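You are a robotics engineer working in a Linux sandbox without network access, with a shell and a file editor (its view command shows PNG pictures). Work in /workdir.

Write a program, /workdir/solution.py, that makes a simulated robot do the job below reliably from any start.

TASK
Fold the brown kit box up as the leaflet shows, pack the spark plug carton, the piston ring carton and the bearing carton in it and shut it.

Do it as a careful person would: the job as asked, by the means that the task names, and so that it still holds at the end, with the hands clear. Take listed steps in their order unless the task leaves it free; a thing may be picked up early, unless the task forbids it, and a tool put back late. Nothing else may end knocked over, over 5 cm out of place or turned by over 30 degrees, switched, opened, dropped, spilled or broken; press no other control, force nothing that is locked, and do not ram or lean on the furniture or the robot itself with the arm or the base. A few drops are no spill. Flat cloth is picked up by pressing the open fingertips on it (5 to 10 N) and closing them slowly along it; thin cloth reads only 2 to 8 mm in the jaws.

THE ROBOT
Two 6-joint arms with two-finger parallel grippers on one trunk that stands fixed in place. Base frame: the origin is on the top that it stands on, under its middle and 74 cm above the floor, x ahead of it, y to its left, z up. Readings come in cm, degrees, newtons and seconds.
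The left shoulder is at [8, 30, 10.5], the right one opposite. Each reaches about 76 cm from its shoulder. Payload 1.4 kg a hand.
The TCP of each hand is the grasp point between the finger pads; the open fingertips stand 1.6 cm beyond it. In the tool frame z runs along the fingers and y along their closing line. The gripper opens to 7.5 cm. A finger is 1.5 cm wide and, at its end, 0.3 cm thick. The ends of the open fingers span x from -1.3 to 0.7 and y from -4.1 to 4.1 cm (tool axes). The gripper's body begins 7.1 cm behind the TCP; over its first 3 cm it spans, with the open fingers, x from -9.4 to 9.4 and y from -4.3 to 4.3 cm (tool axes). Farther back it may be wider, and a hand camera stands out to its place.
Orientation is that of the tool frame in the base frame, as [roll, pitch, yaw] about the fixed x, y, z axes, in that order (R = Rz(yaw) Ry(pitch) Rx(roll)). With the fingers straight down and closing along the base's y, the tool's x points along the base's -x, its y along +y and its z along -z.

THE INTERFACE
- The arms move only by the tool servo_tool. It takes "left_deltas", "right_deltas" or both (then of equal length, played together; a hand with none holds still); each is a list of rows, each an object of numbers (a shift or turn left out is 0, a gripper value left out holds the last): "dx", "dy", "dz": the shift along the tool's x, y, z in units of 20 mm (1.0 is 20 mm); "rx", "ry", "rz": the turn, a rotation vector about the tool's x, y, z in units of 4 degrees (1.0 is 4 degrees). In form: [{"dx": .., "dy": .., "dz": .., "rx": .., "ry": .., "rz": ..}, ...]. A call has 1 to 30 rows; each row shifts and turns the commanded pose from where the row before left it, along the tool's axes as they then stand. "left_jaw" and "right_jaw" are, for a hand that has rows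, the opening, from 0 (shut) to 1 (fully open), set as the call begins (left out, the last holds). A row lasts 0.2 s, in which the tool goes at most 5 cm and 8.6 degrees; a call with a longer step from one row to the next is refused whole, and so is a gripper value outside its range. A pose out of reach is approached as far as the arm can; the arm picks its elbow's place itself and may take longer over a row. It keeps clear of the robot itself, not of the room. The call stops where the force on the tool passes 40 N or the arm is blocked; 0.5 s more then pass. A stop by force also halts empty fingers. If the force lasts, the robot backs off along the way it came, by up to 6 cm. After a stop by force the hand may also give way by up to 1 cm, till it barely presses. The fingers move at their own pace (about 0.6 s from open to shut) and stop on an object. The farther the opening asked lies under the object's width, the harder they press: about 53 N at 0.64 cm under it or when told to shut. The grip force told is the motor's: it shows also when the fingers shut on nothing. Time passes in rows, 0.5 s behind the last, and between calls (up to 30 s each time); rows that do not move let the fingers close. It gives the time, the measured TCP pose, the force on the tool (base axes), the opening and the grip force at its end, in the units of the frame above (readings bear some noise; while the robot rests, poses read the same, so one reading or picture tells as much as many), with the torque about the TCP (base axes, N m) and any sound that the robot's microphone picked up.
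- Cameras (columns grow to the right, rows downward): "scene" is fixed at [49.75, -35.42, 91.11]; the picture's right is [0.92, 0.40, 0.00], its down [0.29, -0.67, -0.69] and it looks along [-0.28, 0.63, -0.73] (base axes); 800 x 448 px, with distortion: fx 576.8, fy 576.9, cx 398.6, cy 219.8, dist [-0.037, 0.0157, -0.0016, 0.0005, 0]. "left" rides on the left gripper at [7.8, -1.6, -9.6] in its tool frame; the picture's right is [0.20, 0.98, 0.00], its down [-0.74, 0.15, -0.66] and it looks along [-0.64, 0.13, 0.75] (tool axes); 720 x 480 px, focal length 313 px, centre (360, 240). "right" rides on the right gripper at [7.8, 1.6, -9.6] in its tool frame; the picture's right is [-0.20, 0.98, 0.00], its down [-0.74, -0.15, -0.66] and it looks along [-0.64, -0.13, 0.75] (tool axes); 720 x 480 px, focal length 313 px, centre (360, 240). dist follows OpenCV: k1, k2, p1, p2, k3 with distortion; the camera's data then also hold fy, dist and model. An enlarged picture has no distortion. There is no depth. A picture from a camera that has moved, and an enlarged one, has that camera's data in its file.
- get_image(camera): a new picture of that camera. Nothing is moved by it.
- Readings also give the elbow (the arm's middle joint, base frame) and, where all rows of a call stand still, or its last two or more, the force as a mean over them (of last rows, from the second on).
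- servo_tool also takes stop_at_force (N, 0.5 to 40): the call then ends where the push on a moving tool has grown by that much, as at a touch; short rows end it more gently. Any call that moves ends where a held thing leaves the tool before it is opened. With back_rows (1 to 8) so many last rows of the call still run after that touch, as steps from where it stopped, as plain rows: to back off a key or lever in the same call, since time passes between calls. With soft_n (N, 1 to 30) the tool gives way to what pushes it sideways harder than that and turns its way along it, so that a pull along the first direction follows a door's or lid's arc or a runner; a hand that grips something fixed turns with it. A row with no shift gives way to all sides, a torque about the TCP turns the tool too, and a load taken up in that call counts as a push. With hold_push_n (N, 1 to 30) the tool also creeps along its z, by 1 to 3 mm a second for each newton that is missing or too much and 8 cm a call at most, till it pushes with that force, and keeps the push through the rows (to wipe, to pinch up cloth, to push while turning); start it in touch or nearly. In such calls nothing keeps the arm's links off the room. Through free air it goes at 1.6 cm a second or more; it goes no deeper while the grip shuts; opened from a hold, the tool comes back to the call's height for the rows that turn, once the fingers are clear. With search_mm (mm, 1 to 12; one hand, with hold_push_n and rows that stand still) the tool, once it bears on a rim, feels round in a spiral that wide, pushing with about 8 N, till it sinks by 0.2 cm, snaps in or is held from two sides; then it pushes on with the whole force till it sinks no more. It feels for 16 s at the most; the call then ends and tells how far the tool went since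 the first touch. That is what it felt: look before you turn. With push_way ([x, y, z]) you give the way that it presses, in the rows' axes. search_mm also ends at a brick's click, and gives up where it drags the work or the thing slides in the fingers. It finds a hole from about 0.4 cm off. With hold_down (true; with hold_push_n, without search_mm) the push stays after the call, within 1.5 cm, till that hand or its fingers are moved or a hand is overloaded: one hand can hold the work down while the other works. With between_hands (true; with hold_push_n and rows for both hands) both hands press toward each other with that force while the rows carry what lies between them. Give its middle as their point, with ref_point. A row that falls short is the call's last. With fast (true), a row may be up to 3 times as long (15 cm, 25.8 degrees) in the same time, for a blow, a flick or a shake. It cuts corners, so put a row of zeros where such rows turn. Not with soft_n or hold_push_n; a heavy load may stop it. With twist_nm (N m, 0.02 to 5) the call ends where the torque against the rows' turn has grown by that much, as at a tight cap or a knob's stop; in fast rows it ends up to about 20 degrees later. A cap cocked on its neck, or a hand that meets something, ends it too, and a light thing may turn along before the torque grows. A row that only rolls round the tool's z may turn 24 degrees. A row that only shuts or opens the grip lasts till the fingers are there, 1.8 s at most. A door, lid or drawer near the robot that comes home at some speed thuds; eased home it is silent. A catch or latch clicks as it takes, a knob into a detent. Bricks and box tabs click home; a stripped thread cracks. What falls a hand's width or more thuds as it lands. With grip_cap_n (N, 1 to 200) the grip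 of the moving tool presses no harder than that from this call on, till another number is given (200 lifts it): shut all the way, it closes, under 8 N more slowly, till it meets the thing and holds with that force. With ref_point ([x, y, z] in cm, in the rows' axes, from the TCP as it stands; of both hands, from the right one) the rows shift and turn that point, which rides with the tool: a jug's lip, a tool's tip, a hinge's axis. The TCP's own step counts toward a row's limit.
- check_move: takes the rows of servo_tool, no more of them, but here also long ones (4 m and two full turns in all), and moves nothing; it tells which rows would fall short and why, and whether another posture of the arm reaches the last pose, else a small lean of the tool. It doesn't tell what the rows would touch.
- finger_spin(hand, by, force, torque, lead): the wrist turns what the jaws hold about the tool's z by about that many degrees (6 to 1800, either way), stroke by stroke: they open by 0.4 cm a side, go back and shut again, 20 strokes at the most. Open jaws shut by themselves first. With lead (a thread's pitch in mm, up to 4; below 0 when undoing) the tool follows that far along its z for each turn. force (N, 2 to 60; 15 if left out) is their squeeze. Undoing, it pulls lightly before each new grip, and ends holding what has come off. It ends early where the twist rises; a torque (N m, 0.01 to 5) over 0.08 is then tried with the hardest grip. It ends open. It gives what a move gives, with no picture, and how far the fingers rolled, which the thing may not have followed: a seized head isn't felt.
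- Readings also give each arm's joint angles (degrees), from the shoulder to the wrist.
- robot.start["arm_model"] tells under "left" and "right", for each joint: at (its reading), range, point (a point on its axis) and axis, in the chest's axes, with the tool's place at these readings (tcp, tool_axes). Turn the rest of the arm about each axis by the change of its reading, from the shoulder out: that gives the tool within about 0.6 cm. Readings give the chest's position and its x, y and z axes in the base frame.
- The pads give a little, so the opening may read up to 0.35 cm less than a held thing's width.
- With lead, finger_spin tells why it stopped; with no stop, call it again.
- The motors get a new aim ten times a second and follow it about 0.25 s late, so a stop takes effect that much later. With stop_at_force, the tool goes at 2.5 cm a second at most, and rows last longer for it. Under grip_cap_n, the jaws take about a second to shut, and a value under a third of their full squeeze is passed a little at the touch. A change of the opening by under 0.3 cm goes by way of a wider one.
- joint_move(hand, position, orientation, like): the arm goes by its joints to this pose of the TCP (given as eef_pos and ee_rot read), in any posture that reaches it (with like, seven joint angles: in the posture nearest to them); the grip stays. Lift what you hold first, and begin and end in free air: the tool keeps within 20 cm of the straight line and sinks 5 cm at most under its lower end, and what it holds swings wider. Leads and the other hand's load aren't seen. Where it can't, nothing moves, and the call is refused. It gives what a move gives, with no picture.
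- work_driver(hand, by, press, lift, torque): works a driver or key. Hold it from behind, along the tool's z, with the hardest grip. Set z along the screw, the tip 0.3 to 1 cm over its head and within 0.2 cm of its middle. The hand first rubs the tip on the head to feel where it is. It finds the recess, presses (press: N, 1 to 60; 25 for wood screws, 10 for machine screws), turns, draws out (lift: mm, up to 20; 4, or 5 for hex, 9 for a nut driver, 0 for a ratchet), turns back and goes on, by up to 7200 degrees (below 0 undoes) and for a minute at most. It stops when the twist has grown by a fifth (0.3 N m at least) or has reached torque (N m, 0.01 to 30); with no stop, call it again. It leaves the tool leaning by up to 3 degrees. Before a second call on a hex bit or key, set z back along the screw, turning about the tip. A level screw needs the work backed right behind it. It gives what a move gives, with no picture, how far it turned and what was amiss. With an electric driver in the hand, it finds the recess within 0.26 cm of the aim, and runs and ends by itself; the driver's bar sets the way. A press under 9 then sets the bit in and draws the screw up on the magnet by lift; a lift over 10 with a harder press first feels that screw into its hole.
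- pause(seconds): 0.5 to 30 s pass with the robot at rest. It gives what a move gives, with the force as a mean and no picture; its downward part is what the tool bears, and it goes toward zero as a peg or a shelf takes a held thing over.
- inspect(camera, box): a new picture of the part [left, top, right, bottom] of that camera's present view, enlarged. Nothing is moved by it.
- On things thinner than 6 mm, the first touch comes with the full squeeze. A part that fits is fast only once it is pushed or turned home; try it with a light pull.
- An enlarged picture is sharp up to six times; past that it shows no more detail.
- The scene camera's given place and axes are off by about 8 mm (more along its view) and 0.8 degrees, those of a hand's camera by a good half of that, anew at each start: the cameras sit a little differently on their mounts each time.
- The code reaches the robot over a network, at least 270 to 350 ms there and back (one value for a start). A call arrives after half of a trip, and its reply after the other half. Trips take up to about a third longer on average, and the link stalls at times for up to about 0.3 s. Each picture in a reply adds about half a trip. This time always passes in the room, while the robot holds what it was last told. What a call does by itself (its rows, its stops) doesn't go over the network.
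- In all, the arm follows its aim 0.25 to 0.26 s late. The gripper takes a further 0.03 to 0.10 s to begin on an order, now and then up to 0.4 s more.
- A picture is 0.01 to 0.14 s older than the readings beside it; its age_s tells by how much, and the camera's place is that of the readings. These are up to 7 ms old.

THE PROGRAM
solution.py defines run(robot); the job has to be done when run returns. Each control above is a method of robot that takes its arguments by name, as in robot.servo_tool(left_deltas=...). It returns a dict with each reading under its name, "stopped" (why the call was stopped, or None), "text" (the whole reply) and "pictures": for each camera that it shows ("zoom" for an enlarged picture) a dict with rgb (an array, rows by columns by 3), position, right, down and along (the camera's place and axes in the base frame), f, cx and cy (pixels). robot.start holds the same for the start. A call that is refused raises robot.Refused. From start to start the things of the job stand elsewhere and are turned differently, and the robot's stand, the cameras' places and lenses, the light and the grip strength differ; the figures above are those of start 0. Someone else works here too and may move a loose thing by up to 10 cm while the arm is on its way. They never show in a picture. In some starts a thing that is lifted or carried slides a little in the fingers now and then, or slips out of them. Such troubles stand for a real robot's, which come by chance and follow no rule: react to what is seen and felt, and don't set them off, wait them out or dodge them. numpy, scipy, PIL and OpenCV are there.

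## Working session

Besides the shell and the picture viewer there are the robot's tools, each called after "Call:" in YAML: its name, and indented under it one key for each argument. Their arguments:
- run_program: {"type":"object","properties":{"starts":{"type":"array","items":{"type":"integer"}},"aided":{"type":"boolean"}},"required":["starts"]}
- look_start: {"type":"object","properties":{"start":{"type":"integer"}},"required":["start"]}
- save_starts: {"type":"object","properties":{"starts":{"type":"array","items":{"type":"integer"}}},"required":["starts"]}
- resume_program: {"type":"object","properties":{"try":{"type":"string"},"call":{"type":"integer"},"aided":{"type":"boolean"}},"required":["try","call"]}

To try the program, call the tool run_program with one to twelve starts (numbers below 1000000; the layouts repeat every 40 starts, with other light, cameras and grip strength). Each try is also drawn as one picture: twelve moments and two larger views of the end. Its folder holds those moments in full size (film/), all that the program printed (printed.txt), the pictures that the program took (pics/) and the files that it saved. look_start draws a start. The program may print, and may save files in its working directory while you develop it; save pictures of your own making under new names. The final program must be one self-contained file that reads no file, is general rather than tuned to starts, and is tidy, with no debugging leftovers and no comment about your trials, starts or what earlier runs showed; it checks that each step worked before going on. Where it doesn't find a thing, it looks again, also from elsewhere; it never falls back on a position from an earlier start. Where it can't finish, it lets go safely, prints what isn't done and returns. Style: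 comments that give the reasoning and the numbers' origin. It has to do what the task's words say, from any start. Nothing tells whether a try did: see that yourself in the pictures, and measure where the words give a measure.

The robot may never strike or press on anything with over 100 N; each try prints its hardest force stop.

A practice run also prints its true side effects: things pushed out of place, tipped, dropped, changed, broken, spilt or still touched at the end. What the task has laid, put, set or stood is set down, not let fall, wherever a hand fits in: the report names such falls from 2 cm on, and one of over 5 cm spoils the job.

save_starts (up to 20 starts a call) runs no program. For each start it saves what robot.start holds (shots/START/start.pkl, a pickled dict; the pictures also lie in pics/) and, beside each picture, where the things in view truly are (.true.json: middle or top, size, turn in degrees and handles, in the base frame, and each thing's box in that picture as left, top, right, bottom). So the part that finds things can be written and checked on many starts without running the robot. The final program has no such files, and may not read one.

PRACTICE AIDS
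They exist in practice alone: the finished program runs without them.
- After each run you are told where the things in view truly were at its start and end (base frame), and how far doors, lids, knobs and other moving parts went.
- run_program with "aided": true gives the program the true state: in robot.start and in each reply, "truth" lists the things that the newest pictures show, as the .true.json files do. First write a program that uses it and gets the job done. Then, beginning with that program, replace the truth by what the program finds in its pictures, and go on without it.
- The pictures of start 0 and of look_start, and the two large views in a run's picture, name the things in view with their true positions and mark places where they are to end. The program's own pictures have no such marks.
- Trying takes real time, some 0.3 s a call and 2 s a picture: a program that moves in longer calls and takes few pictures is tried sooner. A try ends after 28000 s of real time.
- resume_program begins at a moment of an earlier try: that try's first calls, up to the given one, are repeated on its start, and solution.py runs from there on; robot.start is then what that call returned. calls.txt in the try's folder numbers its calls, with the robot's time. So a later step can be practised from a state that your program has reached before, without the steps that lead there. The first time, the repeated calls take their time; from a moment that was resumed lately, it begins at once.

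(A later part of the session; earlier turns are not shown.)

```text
truly, at the start (base frame, cm): brown kit box middle [18.8, 13.1, 0.2], turned -59.0 degrees; spark plug carton middle [15.8, -13.0, 1.5], turned 87.0 degrees; brown kit box inside top [18.9, 13.2, 0.3], turned -59.0 degrees; piston ring carton middle [23.6, -13.4, 1.3], turned 87.0 degrees; bearing carton middle [32.0, -13.8, 1.4], turned 87.0 degrees; brown kit box lid flap middle [42.1, 27.1, 0.2], turned to 0.0 degrees (shut 90.0, open 0.0); brown kit box lid middle [34.8, 22.7, 0.2], turned to -0.0 degrees (shut 90.0, open 0.0); brown kit box left lid wing middle [29.5, 32.0, 0.2], turned to 0.0 degrees (shut 90.0, open 0.0); brown kit box right lid wing middle [40.5, 13.7, 0.2], turned to 0.0 degrees (shut 90.0, open 0.0); box folding leaflet middle [58.9, 21.3, 13.3], turned -83.0 degrees; brown kit box back wall middle [27.0, 18.0, 0.2], turned to -0.0 degrees (shut 90.0, open 0.0); blue work shorts middle [56.6, -20.1, 3.4], its own corners (two of the hem, then the upper outer ends) [[61.2, -21.1, 0.1], [60.3, -8.2, 0.1], [49.9, -8.3, 0.5], [47.3, -23.1, 0.2]], the middle of its top edge [54.6, -12.5, 0.1], 18% lying open; brown kit box left back ear middle [20.9, 28.1, 0.2], turned to 0.0 degrees (shut 90.0, open 0.0); brown kit box right back ear middle [33.0, 7.9, 0.2], turned to 0.0 degrees (shut 90.0, open 0.0); spares tray middle [24.0, -13.5, 0.5], turned 87.0 degrees; brown kit box left side middle [12.7, 23.2, 0.2], turned to -0.0 degrees (shut 90.0, open 0.0)
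truly, at the end (base frame, cm): brown kit box middle [29.9, 6.2, 0.2], turned -13.0 degrees; brown kit box inside top [30.0, 6.4, 0.3], turned -13.0 degrees; brown kit box back wall middle [31.5, 13.0, 2.8], turned to 87.8 degrees (shut 90.0, open 0.0); spares tray middle [23.9, -12.9, 0.5], turned 88.0 degrees; box folding leaflet middle [58.9, 21.3, 13.3], turned -83.0 degrees; blue work shorts middle [56.6, -20.1, 3.4], its own corners (two of the hem, then the upper outer ends) [[61.2, -21.1, 0.1], [60.3, -8.2, 0.1], [49.9, -8.3, 0.5], [47.3, -23.1, 0.2]], the middle of its top edge [54.6, -12.5, 0.1], 18% lying open; brown kit box lid middle [30.1, 6.9, 5.1], turned to 95.1 degrees (shut 90.0, open 0.0); brown kit box left side middle [21.0, 8.3, 2.8], turned to 90.3 degrees (shut 90.0, open 0.0); brown kit box right lid wing middle [38.4, 4.7, 3.1], turned to 93.3 degrees (shut 90.0, open 0.0); brown kit box right side middle [38.8, 4.1, 2.8], turned to 89.8 degrees (shut 90.0, open 0.0); red work t-shirt middle [56.8, 59.7, 4.4], its own corners (two of the hem, then the upper outer ends) [[66.2, 60.5, 0.4], [55.8, 57.8, 0.2], [64.9, 72.6, 1.2], [63.7, 53.8, 0.1]], the middle of its top edge [45.8, 62.9, 0.4], 12% lying open; brown kit box wall top middle [28.4, -0.2, 5.5], turned to 89.8 degrees (shut 90.0, open 0.0); brown kit box front wall middle [28.3, -0.6, 2.8], turned to 89.5 degrees (shut 90.0, open 0.0); brown kit box inner wall middle [28.5, 0.1, 2.8], turned to 89.4 degrees (shut 90.0, open 0.0)
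truly, parts that move: brown kit box lid flap turns from 90 (shut) to 0 (open) degrees: 0 at the start, 0 to 121.2 on the way, 84.6 at the end; brown kit box lid turns from 90 (shut) to 0 (open) degrees: -0 at the start, -1.1 to 95.1 on the way, 95.1 at the end; brown kit box left lid wing turns from 90 (shut) to 0 (open) degrees: 0 at the start, 0 to 156 on the way, 91.8 at the end; brown kit box right lid wing turns from 90 (shut) to 0 (open) degrees: 0 at the start, 0 to 159.2 on the way, 93.3 at the end; brown kit box back wall turns from 90 (shut) to 0 (open) degrees: -0 at the start, -1 to 90.6 on the way, 87.8 at the end; brown kit box left back ear turns from 90 (shut) to 0 (open) degrees: 0 at the start, -44.7 to 160.6 on the way, 89.5 at the end; brown kit box right back ear turns from 90 (shut) to 0 (open) degrees: 0 at the start, -43.7 to 164.9 on the way, 89.6 at the end; brown kit box left side turns from 90 (shut) to 0 (open) degrees: -0 at the start, -0 to 152.5 on the way, 90.3 at the end

start 50: the program ran to its end; ended at 2024 s after 807 calls; force stops 3, the hardest at 43 N; side effects: none; picture: runs/058_start50/film.png
truly, at the start (base frame, cm): brown kit box middle [16.9, 7.7, 0.2], turned -88.0 degrees; spark plug carton middle [32.9, -30.2, 1.5], turned -130.0 degrees; brown kit box inside top [17.0, 7.7, 0.3], turned -88.0 degrees; piston ring carton middle [26.9, -25.2, 1.3], turned -130.0 degrees; brown kit box left lid wing middle [35.5, 18.9, 0.2], turned to 0.0 degrees (shut 90.0, open 0.0); spares tray middle [26.6, -24.9, 0.5], turned -130.0 degrees; blue work shorts middle [56.6, -30.1, 3.4], its own corners (two of the hem, then the upper outer ends) [[61.2, -31.1, 0.1], [60.3, -18.2, 0.1], [49.9, -18.3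, 0.5], [47.3, -33.1, 0.2]], the middle of its top edge [54.6, -22.5, 0.1], 18% lying open; brown kit box left back ear middle [26.0, 19.7, 0.2], turned to 0.0 degrees (shut 90.0, open 0.0); brown kit box lid flap middle [44.1, 8.5, 0.2], turned to 0.0 degrees (shut 90.0, open 0.0); brown kit box lid middle [35.5, 8.2, 0.2], turned to -0.0 degrees (shut 90.0, open 0.0); red work t-shirt middle [56.8, 49.7, 4.4], its own corners (two of the hem, then the upper outer ends) [[66.2, 50.5, 0.4], [55.8, 47.8, 0.2], [64.9, 62.6, 1.2], [63.7, 43.8, 0.1]], the middle of its top edge [45.8, 52.9, 0.4], 12% lying open; box folding leaflet middle [59.9, 10.5, 13.3], turned -86.0 degrees; brown kit box back wall middle [26.4, 8.0, 0.2], turned to -0.0 degrees (shut 90.0, open 0.0); brown kit box left side middle [16.5, 19.5, 0.2], turned to -0.0 degrees (shut 90.0, open 0.0); brown kit box right lid wing middle [36.1, -2.4, 0.2], turned to 0.0 degrees (shut 90.0, open 0.0); brown kit box right back ear middle [26.7, -3.8, 0.2], turned to 0.0 degrees (shut 90.0, open 0.0)
truly, at the end (base frame, cm): spares tray middle [25.9, -24.9, 0.5], turned -128.0 degrees; blue work shorts middle [56.6, -30.1, 3.4], its own corners (two of the hem, then the upper outer ends) [[61.2, -31.1, 0.1], [60.3, -18.2, 0.1], [49.9, -18.3, 0.5], [47.3, -33.1, 0.2]], the middle of its top edge [54.6, -22.5, 0.1], 18% lying open; red work t-shirt middle [56.8, 49.7, 4.4], its own corners (two of the hem, then the upper outer ends) [[66.2, 50.5, 0.4], [55.8, 47.8, 0.2], [64.9, 62.6, 1.2], [63.7, 43.8, 0.1]], the middle of its top edge [45.8, 52.9, 0.4], 12% lying open; brown kit box back wall middle [32.7, 7.4, 2.8], turned to 87.7 degrees (shut 90.0, open 0.0); brown kit box left back ear middle [26.6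, 8.5, 2.7], turned to 89.9 degrees (shut 90.0, open 0.0); brown kit box wall top middle [29.3, -5.8, 5.5], turned to 88.9 degrees (shut 90.0, open 0.0); brown kit box front wall middle [29.2, -6.1, 2.8], turned to 89.5 degrees (shut 90.0, open 0.0); brown kit box inner wall middle [29.4, -5.4, 2.9], turned to 90.3 degrees (shut 90.0, open 0.0); brown kit box lid flap middle [29.5, -5.0, 2.9], turned to 86.0 degrees (shut 90.0, open 0.0); brown kit box lid middle [31.1, 1.3, 5.3], turned to 93.7 degrees (shut 90.0, open 0.0); box folding leaflet middle [59.9, 10.5, 13.3], turned -86.0 degrees; brown kit box left lid wing middle [22.7, 3.2, 3.3], turned to 91.7 degrees (shut 90.0, open 0.0); brown kit box left side middle [22.1, 2.9, 2.8], turned to 91.4 degrees (shut 90.0, open 0.0); brown kit box right side middle [39.8, -1.6, 2.8], turned to 89.6 degrees (shut 90.0, open 0.0); brown kit box right lid wing middle [39.4, -1.0, 3.3], turned to 93.3 degrees (shut 90.0, open 0.0)
truly, parts that move: brown kit box left lid wing turns from 90 (shut) to 0 (open) degrees: 0 at the start, 0 to 156.1 on the way, 91.7 at the end; brown kit box left back ear turns from 90 (shut) to 0 (open) degrees: 0 at the start, -42.9 to 163.9 on the way, 89.9 at the end; brown kit box lid flap turns from 90 (shut) to 0 (open) degrees: 0 at the start, 0 to 115.7 on the way, 86 at the end; brown kit box lid turns from 90 (shut) to 0 (open) degrees: -0 at the start, -1.6 to 93.7 on the way, 93.7 at the end; brown kit box back wall turns from 90 (shut) to 0 (open) degrees: -0 at the start, -1 to 90.6 on the way, 87.7 at the end; brown kit box left side turns from 90 (shut) to 0 (open) degrees: -0 at the start, -0 to 152 on the way, 91.4 at the end; brown kit box right lid wing turns from 90 (shut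) to 0 (open) degrees: 0 at the start, 0 to 159.9 on the way, 93.3 at the end; brown kit box right back ear turns from 90 (shut) to 0 (open) degrees: 0 at the start, -45.1 to 167.2 on the way, 89.5 at the end

start 52: the program ran to its end; ended at 2034 s after 797 calls; force stops 2, the hardest at 40 N; side effects: none; picture: runs/058_start52/film.png
truly, at the start (base frame, cm): brown kit box middle [25.1, -19.9, 0.2], turned 105.0 degrees; spark plug carton middle [21.0, 11.6, 1.5], turned 104.0 degrees; brown kit box inside top [24.9, -19.9, 0.3], turned 105.0 degrees; piston ring carton middle [28.6, 13.5, 1.3], turned 104.0 degrees; bearing carton middle [36.7, 15.5, 1.4], turned 104.0 degrees; brown kit box left front ear middle [37.3, -28.8, 0.2], turned to -0.0 degrees (shut 90.0, open 0.0); brown kit box left side middle [28.1, -31.3, 0.2], turned to -0.0 degrees (shut 90.0, open 0.0); brown kit box wall top middle [37.2, -16.7, 0.2], turned to -0.0 degrees (shut 90.0, open 0.0); brown kit box front wall middle [34.3, -17.4, 0.2], turned to -0.0 degrees (shut 90.0, open 0.0); brown kit box inner wall middle [40.0, -15.9, 0.2], turned to -0.0 degrees (shut 90.0, open 0.0); spares tray middle [29.0, 13.6, 0.5], turned 104.0 degrees; brown kit box left back ear middle [18.9, -33.7, 0.2], turned to 0.0 degrees (shut 90.0, open 0.0); brown kit box right front ear middle [31.2, -6.0, 0.2], turned to -0.0 degrees (shut 90.0, open 0.0); brown kit box back wall middle [15.8, -22.3, 0.2], turned to -0.0 degrees (shut 90.0, open 0.0); brown kit box right side middle [22.0, -8.4, 0.2], turned to -0.0 degrees (shut 90.0, open 0.0); brown kit box left lid wing middle [9.5, -35.0, 0.2], turned to 0.0 degrees (shut 90.0, open 0.0)
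truly, at the end (base frame, cm): brown kit box middle [32.0, -7.6, 0.2], turned -163.0 degrees; brown kit box back wall middle [34.1, -14.3, 2.8], turned to 87.8 degrees (shut 90.0, open 0.0); spares tray middle [29.2, 14.2, 0.5], turned 103.0 degrees; brown kit box lid middle [32.2, -8.3, 5.2], turned to 94.5 degrees (shut 90.0, open 0.0); brown kit box right side middle [23.4, -10.3, 2.8], turned to 91.3 degrees (shut 90.0, open 0.0); brown kit box left lid wing middle [40.4, -5.5, 3.2], turned to 92.5 degrees (shut 90.0, open 0.0); brown kit box left side middle [40.8, -4.8, 2.8], turned to 89.7 degrees (shut 90.0, open 0.0); brown kit box wall top middle [30.0, -1.3, 5.4], turned to 92.3 degrees (shut 90.0, open 0.0); brown kit box lid flap middle [30.3, -2.1, 2.7], turned to 85.3 degrees (shut 90.0, open 0.0); brown kit box front wall middle [29.9, -1.0, 2.8], turned to 89.5 degrees (shut 90.0, open 0.0)
truly, parts that move: brown kit box left front ear turns from 90 (shut) to 0 (open) degrees: -0 at the start, -48.8 to 164.8 on the way, 89.6 at the end; brown kit box left side turns from 90 (shut) to 0 (open) degrees: -0 at the start, -0 to 153.7 on the way, 89.7 at the end; brown kit box wall top turns from 90 (shut) to 0 (open) degrees: -0 at the start, -0 to 105.8 on the way, 92.3 at the end; brown kit box front wall turns from 90 (shut) to 0 (open) degrees: -0 at the start, -0.3 to 90.6 on the way, 89.5 at the end; brown kit box inner wall turns from 90 (shut) to 0 (open) degrees: -0 at the start, -0.1 to 113.1 on the way, 86.9 at the end; brown kit box left back ear turns from 90 (shut) to 0 (open) degrees: 0 at the start, -49.1 to 169.6 on the way, 90 at the end; brown kit box right front ear turns from 90 (shut) to 0 (open) degrees: -0 at the start, -50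 to 157.9 on the way, 89.6 at the end; brown kit box back wall turns from 90 (shut) to 0 (open) degrees: -0 at the start, -1 to 90.5 on the way, 87.8 at the end

start 53: the program ran to its end; ended at 1928 s after 747 calls; force stops 2, the hardest at 40 N; side effects: none; picture: runs/058_start53/film.png
truly, at the start (base frame, cm): brown kit box middle [21.8, -7.0, 0.2], turned 92.0 degrees; spark plug carton middle [30.6, 37.3, 1.5], turned 4.0 degrees; brown kit box inside top [21.7, -7.0, 0.3], turned 92.0 degrees; piston ring carton middle [31.1, 29.6, 1.3], turned 4.0 degrees; bearing carton middle [31.7, 21.2, 1.4], turned 4.0 degrees; spares tray middle [31.2, 29.2, 0.5], turned 4.0 degrees; brown kit box left front ear middle [31.7, -18.5, 0.2], turned to -0.0 degrees (shut 90.0, open 0.0); brown kit box left side middle [22.2, -18.8, 0.2], turned to -0.0 degrees (shut 90.0, open 0.0); brown kit box inner wall middle [37.3, -6.5, 0.2], turned to -0.0 degrees (shut 90.0, open 0.0); brown kit box wall top middle [34.4, -6.6, 0.2], turned to -0.0 degrees (shut 90.0, open 0.0); brown kit box front wall middle [31.4, -6.7, 0.2], turned to -0.0 degrees (shut 90.0, open 0.0); brown kit box right front ear middle [31.0, 5.1, 0.2], turned to -0.0 degrees (shut 90.0, open 0.0); brown kit box left back ear middle [12.7, -19.1, 0.2], turned to 0.0 degrees (shut 90.0, open 0.0); brown kit box right side middle [21.5, 4.8, 0.2], turned to -0.0 degrees (shut 90.0, open 0.0); brown kit box back wall middle [12.3, -7.3, 0.2], turned to -0.0 degrees (shut 90.0, open 0.0); brown kit box right back ear middle [12.0, 4.5, 0.2], turned to 0.0 degrees (shut 90.0, open 0.0)
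truly, at the end (base frame, cm): brown kit box middle [29.1, -13.3, 0.2], turned -6.0 degrees; spares tray middle [31.6, 29.3, 0.5], turned 5.0 degrees; brown kit box wall top middle [28.5, -19.9, 5.5], turned to 84.7 degrees (shut 90.0, open 0.0); brown kit box front wall middle [28.4, -20.2, 2.8], turned to 89.5 degrees (shut 90.0, open 0.0); brown kit box inner wall middle [28.5, -19.5, 2.9], turned to 94.5 degrees (shut 90.0, open 0.0); brown kit box right side middle [38.3, -14.3, 2.8], turned to 89.8 degrees (shut 90.0, open 0.0); brown kit box lid middle [29.2, -12.6, 5.2], turned to 94.6 degrees (shut 90.0, open 0.0); brown kit box left side middle [20.1, -12.4, 2.8], turned to 91.4 degrees (shut 90.0, open 0.0); brown kit box back wall middle [29.9, -6.3, 2.8], turned to 87.9 degrees (shut 90.0, open 0.0)
truly, parts that move: brown kit box left front ear turns from 90 (shut) to 0 (open) degrees: -0 at the start, -45.7 to 159.6 on the way, 89.6 at the end; brown kit box left side turns from 90 (shut) to 0 (open) degrees: -0 at the start, -0 to 152.8 on the way, 91.4 at the end; brown kit box inner wall turns from 90 (shut) to 0 (open) degrees: -0 at the start, -0 to 109.8 on the way, 94.5 at the end; brown kit box wall top turns from 90 (shut) to 0 (open) degrees: -0 at the start, -1 to 96.5 on the way, 84.7 at the end; brown kit box front wall turns from 90 (shut) to 0 (open) degrees: -0 at the start, -0.2 to 90.8 on the way, 89.5 at the end; brown kit box right front ear turns from 90 (shut) to 0 (open) degrees: -0 at the start, -41 to 162.3 on the way, 89.6 at the end; brown kit box left back ear turns from 90 (shut) to 0 (open) degrees: 0 at the start, -46 to 164.6 on the way, 91.4 at the end; brown kit box right side turns from 90 (shut) to 0 (open) degrees: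 -0 at the start, -0 to 149.9 on the way, 89.8 at the end

start 56: the program ran to its end; ended at 151 s after 63 calls; force stops 0; side effects: none; picture: runs/058_start56/film.png
truly, at the start (base frame, cm): brown kit box middle [21.6, -19.7, 0.2], turned 95.0 degrees; spark plug carton middle [9.4, 12.7, 1.5], turned 96.0 degrees; brown kit box inside top [21.4, -19.7, 0.3], turned 95.0 degrees; piston ring carton middle [17.2, 13.5, 1.3], turned 96.0 degrees; bearing carton middle [25.5, 14.5, 1.4], turned 96.0 degrees; brown kit box left front ear middle [32.1, -30.6, 0.2], turned to -0.0 degrees (shut 90.0, open 0.0); brown kit box inner wall middle [37.0, -18.3, 0.2], turned to -0.0 degrees (shut 90.0, open 0.0); brown kit box wall top middle [34.1, -18.6, 0.2], turned to -0.0 degrees (shut 90.0, open 0.0); brown kit box front wall middle [31.1, -18.8, 0.2], turned to -0.0 degrees (shut 90.0, open 0.0); brown kit box left side middle [22.7, -31.5, 0.2], turned to -0.0 degrees (shut 90.0, open 0.0); brown kit box right front ear middle [30.0, -7.1, 0.2], turned to -0.0 degrees (shut 90.0, open 0.0); brown kit box left back ear middle [13.2, -32.3, 0.2], turned to 0.0 degrees (shut 90.0, open 0.0); spares tray middle [17.6, 13.6, 0.5], turned 96.0 degrees; brown kit box right side middle [20.5, -7.9, 0.2], turned to -0.0 degrees (shut 90.0, open 0.0); brown kit box back wall middle [12.0, -20.6, 0.2], turned to -0.0 degrees (shut 90.0, open 0.0); brown kit box right back ear middle [11.0, -8.8, 0.2], turned to 0.0 degrees (shut 90.0, open 0.0)
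truly, at the end (base frame, cm): brown kit box middle [21.6, -19.7, 0.2], turned 95.0 degrees; spark plug carton middle [9.4, 12.7, 1.5], turned 96.0 degrees; brown kit box inside top [21.4, -19.7, 0.3], turned 95.0 degrees; piston ring carton middle [17.2, 13.5, 1.3], turned 96.0 degrees; bearing carton middle [25.5, 14.5, 1.4], turned 96.0 degrees; brown kit box left front ear middle [32.1, -30.6, 0.2], turned to -0.0 degrees (shut 90.0, open 0.0); brown kit box left side middle [22.7, -31.5, 0.2], turned to -0.0 degrees (shut 90.0, open 0.0); brown kit box front wall middle [31.1, -18.8, 0.2], turned to -0.0 degrees (shut 90.0, open 0.0); brown kit box wall top middle [34.1, -18.6, 0.2], turned to -0.0 degrees (shut 90.0, open 0.0); brown kit box inner wall middle [37.0, -18.3, 0.2], turned to -0.0 degrees (shut 90.0, open 0.0); brown kit box left back ear middle [13.2, -32.3, 0.2], turned to 0.0 degrees (shut 90.0, open 0.0); brown kit box back wall middle [12.0, -20.6, 0.2], turned to -0.0 degrees (shut 90.0, open 0.0); spares tray middle [17.6, 13.6, 0.5], turned 96.0 degrees; brown kit box right front ear middle [30.0, -7.1, 0.2], turned to -0.0 degrees (shut 90.0, open 0.0); brown kit box left lid wing middle [3.7, -32.1, 0.2], turned to 0.0 degrees (shut 90.0, open 0.0); brown kit box right side middle [20.5, -7.9, 0.2], turned to -0.0 degrees (shut 90.0, open 0.0)
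truly, parts that move: brown kit box left front ear turns from 90 (shut) to 0 (open) degrees: -0 at the start, -0 to -0 on the way, -0 at the end; brown kit box inner wall turns from 90 (shut) to 0 (open) degrees: -0 at the start, -0 to -0 on the way, -0 at the end; brown kit box wall top turns from 90 (shut) to 0 (open) degrees: -0 at the start, -0 to -0 on the way, -0 at the end; brown kit box front wall turns from 90 (shut) to 0 (open) degrees: -0 at the start, -0 to -0 on the way, -0 at the end; brown kit box left side turns from 90 (shut) to 0 (open) degrees: -0 at the start, -0 to -0 on the way, -0 at the end; brown kit box right front ear turns from 90 (shut) to 0 (open) degrees: -0 at the start, -0 to -0 on the way, -0 at the end; brown kit box left back ear turns from 90 (shut) to 0 (open) degrees: 0 at the start, 0 to 0 on the way, 0 at the end; brown kit box right side turns from 90 (shut) to 0 (open) degrees: -0 at the start, -0 to -0 on the way, -0 at the end

start 57: the program ran to its end; ended at 2007 s after 812 calls; force stops 2, the hardest at 40 N; side effects: none; picture: runs/058_start57/film.png
truly, at the start (base frame, cm): brown kit box middle [21.4, -2.4, 0.2], turned -163.0 degrees; spark plug carton middle [35.0, 26.3, 1.5], turned -134.0 degrees; brown kit box inside top [21.5, -2.6, 0.3], turned -163.0 degrees; piston ring carton middle [29.4, 31.7, 1.3], turned -134.0 degrees; spares tray middle [29.1, 32.0, 0.5], turned -134.0 degrees; brown kit box lid flap middle [29.2, -28.5, 0.2], turned to 0.0 degrees (shut 90.0, open 0.0); brown kit box left lid wing middle [37.1, -17.5, 0.2], turned to 0.0 degrees (shut 90.0, open 0.0); brown kit box lid middle [26.8, -20.3, 0.2], turned to 0.0 degrees (shut 90.0, open 0.0); brown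 kit box left front ear middle [30.0, 10.1, 0.2], turned to -0.0 degrees (shut 90.0, open 0.0); brown kit box left back ear middle [35.4, -8.1, 0.2], turned to 0.0 degrees (shut 90.0, open 0.0); brown kit box back wall middle [24.2, -11.6, 0.2], turned to -0.0 degrees (shut 90.0, open 0.0); brown kit box right lid wing middle [16.6, -23.6, 0.2], turned to 0.0 degrees (shut 90.0, open 0.0); brown kit box inner wall middle [17.0, 12.4, 0.2], turned to 0.0 degrees (shut 90.0, open 0.0); brown kit box left side middle [32.7, 1.0, 0.2], turned to -0.0 degrees (shut 90.0, open 0.0); brown kit box wall top middle [17.8, 9.6, 0.2], turned to -0.0 degrees (shut 90.0, open 0.0); brown kit box right back ear middle [12.8, -14.9, 0.2], turned to 0.0 degrees (shut 90.0, open 0.0)
truly, at the end (base frame, cm): spares tray middle [29.0, 32.5, 0.5], turned -132.0 degrees; brown kit box wall top middle [26.2, 8.4, 5.5], turned to 89.5 degrees (shut 90.0, open 0.0); brown kit box inner wall middle [26.3, 8.1, 2.8], turned to 89.7 degrees (shut 90.0, open 0.0); brown kit box back wall middle [30.1, -4.6, 2.8], turned to 87.8 degrees (shut 90.0, open 0.0); brown kit box lid middle [28.3, 1.4, 5.1], turned to 95.1 degrees (shut 90.0, open 0.0); brown kit box right side middle [19.4, -0.5, 2.8], turned to 91.3 degrees (shut 90.0, open 0.0)
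truly, parts that move: brown kit box lid flap turns from 90 (shut) to 0 (open) degrees: 0 at the start, 0 to 114.3 on the way, 84.6 at the end; brown kit box left lid wing turns from 90 (shut) to 0 (open) degrees: 0 at the start, 0 to 158.9 on the way, 93.1 at the end; brown kit box lid turns from 90 (shut) to 0 (open) degrees: 0 at the start, -1.5 to 95.1 on the way, 95.1 at the end; brown kit box left front ear turns from 90 (shut) to 0 (open) degrees: -0 at the start, -50.3 to 170.5 on the way, 89.6 at the end; brown kit box left back ear turns from 90 (shut) to 0 (open) degrees: 0 at the start, -50.7 to 168.4 on the way, 90.8 at the end; brown kit box back wall turns from 90 (shut) to 0 (open) degrees: -0 at the start, -2.1 to 90.6 on the way, 87.8 at the end; brown kit box right lid wing turns from 90 (shut) to 0 (open) degrees: 0 at the start, 0 to 155.9 on the way, 91.4 at the end; brown kit box inner wall turns from 90 (shut) to 0 (open) degrees: 0 at the start, 0 to 104.3 on the way, 89.7 at the end

start 58: the program ran to its end; ended at 2282 s after 885 calls; force stops 4, the hardest at 40 N; side effects: none; picture: runs/058_start58/film.png
truly, at the start (base frame, cm): brown kit box middle [21.5, -22.3, 0.2], turned 108.0 degrees; spark plug carton middle [30.8, 15.7, 1.5], turned -56.0 degrees; brown kit box inside top [21.4, -22.4, 0.3], turned 108.0 degrees; piston ring carton middle [24.3, 11.4, 1.3], turned -56.0 degrees; bearing carton middle [17.3, 6.7, 1.4], turned -56.0 degrees; brown kit box left front ear middle [34.2, -30.7, 0.2], turned to -0.0 degrees (shut 90.0, open 0.0); brown kit box inner wall middle [36.3, -17.6, 0.2], turned to -0.0 degrees (shut 90.0, open 0.0); brown kit box wall top middle [33.5, -18.5, 0.2],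 turned to -0.0 degrees (shut 90.0, open 0.0); brown kit box front wall middle [30.7, -19.4, 0.2], turned to -0.0 degrees (shut 90.0, open 0.0); brown kit box left side middle [25.1, -33.6, 0.2], turned to -0.0 degrees (shut 90.0, open 0.0); spares tray middle [23.9, 11.1, 0.5], turned -56.0 degrees; brown kit box left back ear middle [16.1, -36.4, 0.2], turned to 0.0 degrees (shut 90.0, open 0.0); brown kit box back wall middle [12.4, -25.2, 0.2], turned to -0.0 degrees (shut 90.0, open 0.0); brown kit box left lid wing middle [6.7, -38.2, 0.2], turned to 0.0 degrees (shut 90.0, open 0.0); brown kit box lid middle [3.8, -28.0, 0.2], turned to -0.0 degrees (shut 90.0, open 0.0)
truly, at the end (base frame, cm): brown kit box back wall middle [33.9, -18.2, 2.8], turned to 87.8 degrees (shut 90.0, open 0.0); brown kit box lid middle [32.2, -12.2, 5.1], turned to 94.9 degrees (shut 90.0, open 0.0); brown kit box right side middle [23.3, -14.0, 2.8], turned to 91.3 degrees (shut 90.0, open 0.0); brown kit box left side middle [40.7, -9.0, 2.8], turned to 91.4 degrees (shut 90.0, open 0.0); spares tray middle [24.1, 11.3, 0.5], turned -57.0 degrees; brown kit box wall top middle [30.2, -5.1, 5.5], turned to 90.9 degrees (shut 90.0, open 0.0); brown kit box front wall middle [30.1, -4.8, 2.8], turned to 89.5 degrees (shut 90.0, open 0.0)
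truly, parts that move: brown kit box left front ear turns from 90 (shut) to 0 (open) degrees: -0 at the start, -48 to 164.7 on the way, 89.6 at the end; brown kit box inner wall turns from 90 (shut) to 0 (open) degrees: -0 at the start, -0 to 112.5 on the way, 88.4 at the end; brown kit box wall top turns from 90 (shut) to 0 (open) degrees: -0 at the start, -0 to 109.9 on the way, 90.9 at the end; brown kit box front wall turns from 90 (shut) to 0 (open) degrees: -0 at the start, -0.2 to 90.6 on the way, 89.5 at the end; brown kit box left side turns from 90 (shut) to 0 (open) degrees: -0 at the start, -0 to 153.5 on the way, 91.4 at the end; brown kit box left back ear turns from 90 (shut) to 0 (open) degrees: 0 at the start, -48.3 to 171.8 on the way, 89.6 at the end; brown kit box back wall turns from 90 (shut) to 0 (open) degrees: -0 at the start, -1 to 90.6 on the way, 87.8 at the end; brown kit box left lid wing turns from 90 (shut) to 0 (open) degrees: 0 at the start, 0 to 158.2 on the way, 92.5 at the end

start 60: the program ran to its end; ended at 1919 s after 760 calls; force stops 0; side effects: none; picture: runs/058_start60/film.png
truly, at the start (base frame, cm): brown kit box middle [29.1, 12.1, 0.2], turned -149.0 degrees; spark plug carton middle [13.7, 59.5, 1.5], turned 69.0 degrees; brown kit box inside top [29.1, 11.9, 0.3], turned -149.0 degrees; piston ring carton middle [21.0, 56.7, 1.3], turned 69.0 degrees; bearing carton middle [28.8, 53.8, 1.4], turned 69.0 degrees; brown kit box left front ear middle [34.2, 26.3, 0.2], turned to -0.0 degrees (shut 90.0, open 0.0); brown kit box left side middle [39.2, 18.2, 0.2], turned to -0.0 degrees (shut 90.0, open 0.0); brown kit box front wall middle [24.1, 20.2, 0.2], turned to -0.0 degrees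 (shut 90.0, open 0.0); brown kit box wall top middle [22.5, 22.8, 0.2], turned to -0.0 degrees (shut 90.0, open 0.0); brown kit box lid flap middle [43.2, -11.2, 0.2], turned to 0.0 degrees (shut 90.0, open 0.0); brown kit box inner wall middle [21.0, 25.3, 0.2], turned to 0.0 degrees (shut 90.0, open 0.0); brown kit box left back ear middle [44.1, 10.1, 0.2], turned to 0.0 degrees (shut 90.0, open 0.0); brown kit box right lid wing middle [29.8, -9.7, 0.2], turned to 0.0 degrees (shut 90.0, open 0.0); brown kit box lid middle [38.7, -3.9, 0.2], turned to -0.0 degrees (shut 90.0, open 0.0); brown kit box back wall middle [34.0, 3.9, 0.2], turned to -0.0 degrees (shut 90.0, open 0.0); brown kit box left lid wing middle [48.0, 1.4, 0.2], turned to 0.0 degrees (shut 90.0, open 0.0)
truly, at the end (base frame, cm): brown kit box middle [28.4, 8.5, 0.2], turned -166.0 degrees; brown kit box wall top middle [26.7, 14.9, 5.5], turned to 89.8 degrees (shut 90.0, open 0.0); brown kit box front wall middle [26.7, 15.2, 2.8], turned to 89.5 degrees (shut 90.0, open 0.0); brown kit box inner wall middle [26.8, 14.5, 2.8], turned to 89.4 degrees (shut 90.0, open 0.0); brown kit box lid flap middle [26.9, 14.1, 2.6], turned to 84.6 degrees (shut 90.0, open 0.0); brown kit box left side middle [37.2, 10.7, 2.8], turned to 91.4 degrees (shut 90.0, open 0.0); brown kit box left lid wing middle [36.8, 10.1, 3.1], turned to 94.2 degrees (shut 90.0, open 0.0); brown kit box lid middle [28.6, 7.8, 5.1], turned to 95.1 degrees (shut 90.0, open 0.0); spares tray middle [21.3, 56.6, 0.5], turned 69.0 degrees; brown kit box left back ear middle [36.0, 3.7, 2.7], turned to 90.5 degrees (shut 90.0, open 0.0); brown kit box right lid wing middle [20.3, 5.9, 3.1], turned to 97.5 degrees (shut 90.0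, open 0.0); brown kit box right side middle [19.6, 6.2, 2.8], turned to 91.3 degrees (shut 90.0, open 0.0); brown kit box back wall middle [30.1, 1.7, 2.8], turned to 87.8 degrees (shut 90.0, open 0.0); brown kit box right back ear middle [24.1, 0.6, 2.7], turned to 89.8 degrees (shut 90.0, open 0.0)
truly, parts that move: brown kit box left front ear turns from 90 (shut) to 0 (open) degrees: -0 at the start, -44.6 to 164.6 on the way, 89.6 at the end; brown kit box left side turns from 90 (shut) to 0 (open) degrees: -0 at the start, -0 to 153 on the way, 91.4 at the end; brown kit box front wall turns from 90 (shut) to 0 (open) degrees: -0 at the start, -0.2 to 90.7 on the way, 89.5 at the end; brown kit box wall top turns from 90 (shut) to 0 (open) degrees: -0 at the start, -0 to 98.8 on the way, 89.8 at the end; brown kit box lid flap turns from 90 (shut) to 0 (open) degrees: 0 at the start, 0 to 114.6 on the way, 84.6 at the end; brown kit box inner wall turns from 90 (shut) to 0 (open) degrees: 0 at the start, 0 to 110.5 on the way, 89.4 at the end; brown kit box left back ear turns from 90 (shut) to 0 (open) degrees: 0 at the start, -44.9 to 165.1 on the way, 90.5 at the end; brown kit box right lid wing turns from 90 (shut) to 0 (open) degrees: 0 at the start, 0 to 165.5 on the way, 97.5 at the end

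start 61: the program ran to its end; ended at 2299 s after 911 calls; force stops 2, the hardest at 42 N; side effects: none; picture: runs/058_start61/film.png
truly, at the start (base frame, cm): brown kit box middle [19.6, 4.3, 0.2], turned -129.0 degrees; spark plug carton middle [26.7, -25.4, 1.5], turned 0.0 degrees; brown kit box inside top [19.8, 4.2, 0.3], turned -129.0 degrees; piston ring carton middle [26.6, -33.2, 1.3], turned 0.0 degrees; spares tray middle [26.6, -33.6, 0.5], turned 0.0 degrees; red work t-shirt middle [56.8, 39.7, 4.4], its own corners (two of the hem, then the upper outer ends) [[66.2, 40.5, 0.4], [55.8, 37.8, 0.2], [64.9, 52.6, 1.2], [63.7, 33.8, 0.1]], the middle of its top edge [45.8, 42.9, 0.4], 12% lying open; brown kit box lid flap middle [40.8, -12.8, 0.2], turned to 0.0 degrees (shut 90.0, open 0.0); brown kit box right lid wing middle [27.6, -15.9, 0.2], turned to 0.0 degrees (shut 90.0, open 0.0); blue work shorts middle [56.6, -40.1, 3.4], its own corners (two of the hem, then the upper outer ends) [[61.2, -41.1, 0.1], [60.3, -28.2, 0.1], [49.9, -28.3, 0.5], [47.3, -43.1, 0.2]], the middle of its top edge [54.6, -32.5, 0.1], 18% lying open; brown kit box left side middle [27.1, 13.5, 0.2], turned to -0.0 degrees (shut 90.0, open 0.0); brown kit box left front ear middle [19.7, 19.5, 0.2], turned to -0.0 degrees (shut 90.0, open 0.0); brown kit box left back ear middle [34.5, 7.5, 0.2], turned to 0.0 degrees (shut 90.0, open 0.0); brown kit box lid middle [34.1, -7.4, 0.2], turned to -0.0 degrees (shut 90.0, open 0.0); brown kit box right back ear middle [19.6, -10.8, 0.2], turned to 0.0 degrees (shut 90.0, open 0.0); brown kit box left lid wing middle [41.1, 0.7, 0.2], turned to 0.0 degrees (shut 90.0, open 0.0); brown kit box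 back wall middle [27.1, -1.7, 0.2], turned to -0.0 degrees (shut 90.0, open 0.0)
truly, at the end (base frame, cm): spares tray middle [25.8, -33.3, 0.5], turned -3.0 degrees; red work t-shirt middle [56.8, 39.7, 4.4], its own corners (two of the hem, then the upper outer ends) [[66.2, 40.5, 0.4], [55.8, 37.8, 0.2], [64.9, 52.6, 1.2], [63.7, 33.8, 0.1]], the middle of its top edge [45.8, 42.9, 0.4], 12% lying open; blue work shorts middle [56.6, -40.1, 3.4], its own corners (two of the hem, then the upper outer ends) [[61.2, -41.1, 0.1], [60.3, -28.2, 0.1], [49.9, -28.3, 0.5], [47.3, -43.1, 0.2]], the middle of its top edge [54.6, -32.5, 0.1], 18% lying open; brown kit box wall top middle [29.0, -8.4, 5.5], turned to 89.4 degrees (shut 90.0, open 0.0); brown kit box front wall middle [28.9, -8.7, 2.8], turned to 89.5 degrees (shut 90.0, open 0.0); brown kit box inner wall middle [29.1, -8.0, 2.9], turned to 89.8 degrees (shut 90.0, open 0.0); brown kit box lid flap middle [29.2, -7.6, 2.7], turned to 85.6 degrees (shut 90.0, open 0.0); brown kit box back wall middle [32.9, 4.6, 2.8], turned to 88.0 degrees (shut 90.0, open 0.0); brown kit box right side middle [39.6, -4.7, 2.8], turned to 90.1 degrees (shut 90.0, open 0.0); brown kit box lid middle [31.1, -1.4, 5.2], turned to 94.2 degrees (shut 90.0, open 0.0); brown kit box left lid wing middle [22.7, 0.8, 3.2], turned to 91.7 degrees (shut 90.0, open 0.0); brown kit box left side middle [22.2, 0.5, 2.8], turned to 91.4 degrees (shut 90.0, open 0.0); box folding leaflet middle [59.9, 1.2, 13.3], turned -84.0 degrees
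truly, parts that move: brown kit box lid flap turns from 90 (shut) to 0 (open) degrees: 0 at the start, 0 to 113.2 on the way, 85.6 at the end; brown kit box right lid wing turns from 90 (shut) to 0 (open) degrees: 0 at the start, 0 to 157.1 on the way, 92 at the end; brown kit box left side turns from 90 (shut) to 0 (open) degrees: -0 at the start, -0 to 153.4 on the way, 91.4 at the end; brown kit box left front ear turns from 90 (shut) to 0 (open) degrees: -0 at the start, -47.9 to 158.4 on the way, 89.6 at the end; brown kit box left back ear turns from 90 (shut) to 0 (open) degrees: 0 at the start, -48.3 to 163.2 on the way, 92.9 at the end; brown kit box lid turns from 90 (shut) to 0 (open) degrees: -0 at the start, -1.6 to 94.2 on the way, 94.2 at the end; brown kit box right back ear turns from 90 (shut) to 0 (open) degrees: 0 at the start, -50.6 to 172 on the way, 92.2 at the end; brown kit box left lid wing turns from 90 (shut) to 0 (open) degrees: 0 at the start, 0 to 156.1 on the way, 91.7 at the end
```

```bash
cd /workdir; cut -c1-150 runs/058_start56/out.txt; for n in 41 43 45 48 50 52 53 57 58 60 61; do echo == $n $(grep -E "^DONE|TROUBLE" runs/058_start$n/out.txt | cut -c1-60) $(grep -o "> [a-z_]* [a-z]*" runs/058_start$n/out.txt | sort | uniq -c | awk '$1>1 && $3!="set_wall" && !($3=="crease_over" && $1==2)&& !($3=="pinch_up" && $1==2){printf "%s:%s×%s ",$3,$4,$1}'); grep -E "WRONG|GLANCE|LOST|no free" runs/058_start$n/out.txt | grep -vE "lf=[45].\(8" | sed -E 's/ (wt|iw)=[0-9]+\([0-9]+\)//g'| cut -c1-130; grep -B1 "^  ! .*force" runs/058_start$n/out.txt | grep -v "^--"| sed -E "s/ \(.*//; s/\['stopped in//" | tr '\n' ' '; echo; done
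```

```text
== 0 find the things and make room call 0 clock 0
12 search [21.6,-19.4,96.7]
24 look l97/187 r100/207 l96/206 r100/208 l97/233 r98/151 [21.6,-19.3,95.8] d[-0,0.4,0.8]
26 spot yellow NONE  z 1.5 0
28 spot yellow NONE  z 1.5 0
30 spot yellow NONE  z 1.5 0
44 spot yellow NONE  z 1.5 0
46 spot yellow NONE  z 1.5 0
48 spot yellow NONE  z 1.5 0
50 spot yellow NONE  z 1.5 0
52 spot yellow NONE  z 1.5 0
54 spot yellow NONE  z 1.5 0
56 spot yellow NONE  z 1.5 0
58 spot yellow NONE  z 1.5 0
60 spot yellow NONE  z 1.5 0
TROUBLE the yellow carton is not to be seen
END clock 150 lfe=-0 iw=-0 wt=-0 fw=-0 ls=-0 rfe=-0 lbe=0 rs=-0 bw=-0 rbe=0 llw=0 lid=-0 rlw=0 lf=0
== 41 DONE
721 look r91/379?? r69/386?? r79/365? [26.8,7.1,195.7] d[0.2,0.1,-0.3] bw=93(88) lid=90(94) lf=20(85) WRONG
725 GLANCE fails
727 look l70/247 [26.8,6.1,195.7] d[0.2,-0.9,-0.2] bw=94(88) lid=88(94) lf=20(85) WRONG
733 look l71/258 [27.8,2.8,190.3] d[0.4,-0.9,-0.6] lid=83(94) lf=20(85) WRONG
735 GLANCE fails
737 look l67/237 [28,2.8,190] d[0.6,-0.9,-0.9] lid=80(94) lf=20(85) WRONG
746 look r- r90/161 [29.4,8.5,183] d[0.1,-0.2,0] lid=83(94) lf=20(85) lbe=97(90) WRONG

== 43 DONE
168 > pinch_up ls left -1 0 -3 room 2.0   ! 176  row 11 
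== 45 DONE
743 look l91/391? l93/258? l97/285? [28.7,-7.1,-13.4] d[-0.1,0.1,-0.2] bw=87(88) lid=95(95) lf=63(85) rbe=97(90) WRONG
752 look r68/365 [29.9,0.2,-14] d[-0.2,0.2,0.2] lf=66(85) WRONG

== 48 DONE crease_over:llw×3 pinch_up:lf×3
540 > pinch_up llw left -1 0 0 room 3.0   ! 548  row 2 576 > crease_over llw left -1 12 0 room 2.7   ! 584  row 4 
== 50 DONE pinch_up:lf×4 pinch_up:llw×3
441 look l85/408??? l92/438?? l76/333?? [27.1,-1.8,5.5] d[0.2,0.1,0.4] fw=86(90) iw=-2(96) lfe=95(90) rfe=96(90) WRONG
453 > pinch_up lf left 1 0 -3 room 3.3   ! 461  row 14 464 > pinch_up lf left 1 10 3 room 2.2   ! 470  row 2 569 > pinch_up llw left -1 0 -0.5 room 3.3   ! 574  row 3 
== 52 DONE crease_over:rlw×3 pinch_up:iw×3 pinch_up:ls×3
72 > pinch_up ls right -1 0 0 room 2.8   ! 80  row 1 573 > crease_over rlw right 1 0 0 room 3.1   ! 581  row 5 
== 53 DONE crease_over:llw×3
176 > pinch_up rs left 1 -10 0 room 4.4   ! 184  row 2 511 > crease_over llw left -1 0 0 room 3.0   ! 520  row 3 
== 57 DONE crease_over:rlw×3 pinch_up:iw×3 pinch_up:rlw×8
66 > pinch_up ls left 1 0 0 room 4.0   ! 73  row 3 613 > crease_over rlw right 1 0 0 room 2.9   ! 620  row 4 
== 58 DONE crease_over:rlw×3 pinch_up:rlw×10
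195 look l84/216 [23.2,-1.9,100.4] d[-0.7,1.7,2] rs=69(58) WRONG
197 GLANCE fails
429 look r87/420??? r87/327?? r89/231?? [32.1,0.5,171] d[-0.1,0.1,0.5] fw=89(90) lfe=95(90) WRONG
71 > pinch_up ls right -1 0 0 room 3.5   ! 79  row 1 146 > pinch_up rs right 1 0 -3 room 3.3   ! 154  row 3 625 > pinch_up rlw right 1 -10 0.5 room 3.1   ! 630  row 2 668 > crease_over rlw right 1 -12 0 room 3.7   ! 676  row 5 
== 60 DONE crease_over:llw×3 crease_over:rlw×3
598 look r89/581 [25.3,12.8,-157.1] d[-0.1,0.2,0.3] rlw=62(92) WRONG
757 look r92/399? r95/243? r93/416 [27.8,8.6,-165.7] d[0.1,0,0.7] bw=88(88) lid=95(95) lf=61(85) WRONG

== 61 DONE pinch_up:iw×3 pinch_up:lf×3 pinch_up:llw×6 pinch_up:rlw×3
67 > pinch_up ls left 1 0 0 room 4.4   ! 75  row 1 643 > pinch_up llw left -1 0 0 room 4.0   ! 650  row 2 
```

```bash
cd /workdir; python3 rp.py 58:56:2:26:28:30:44:50
```

```text
(no output)
```

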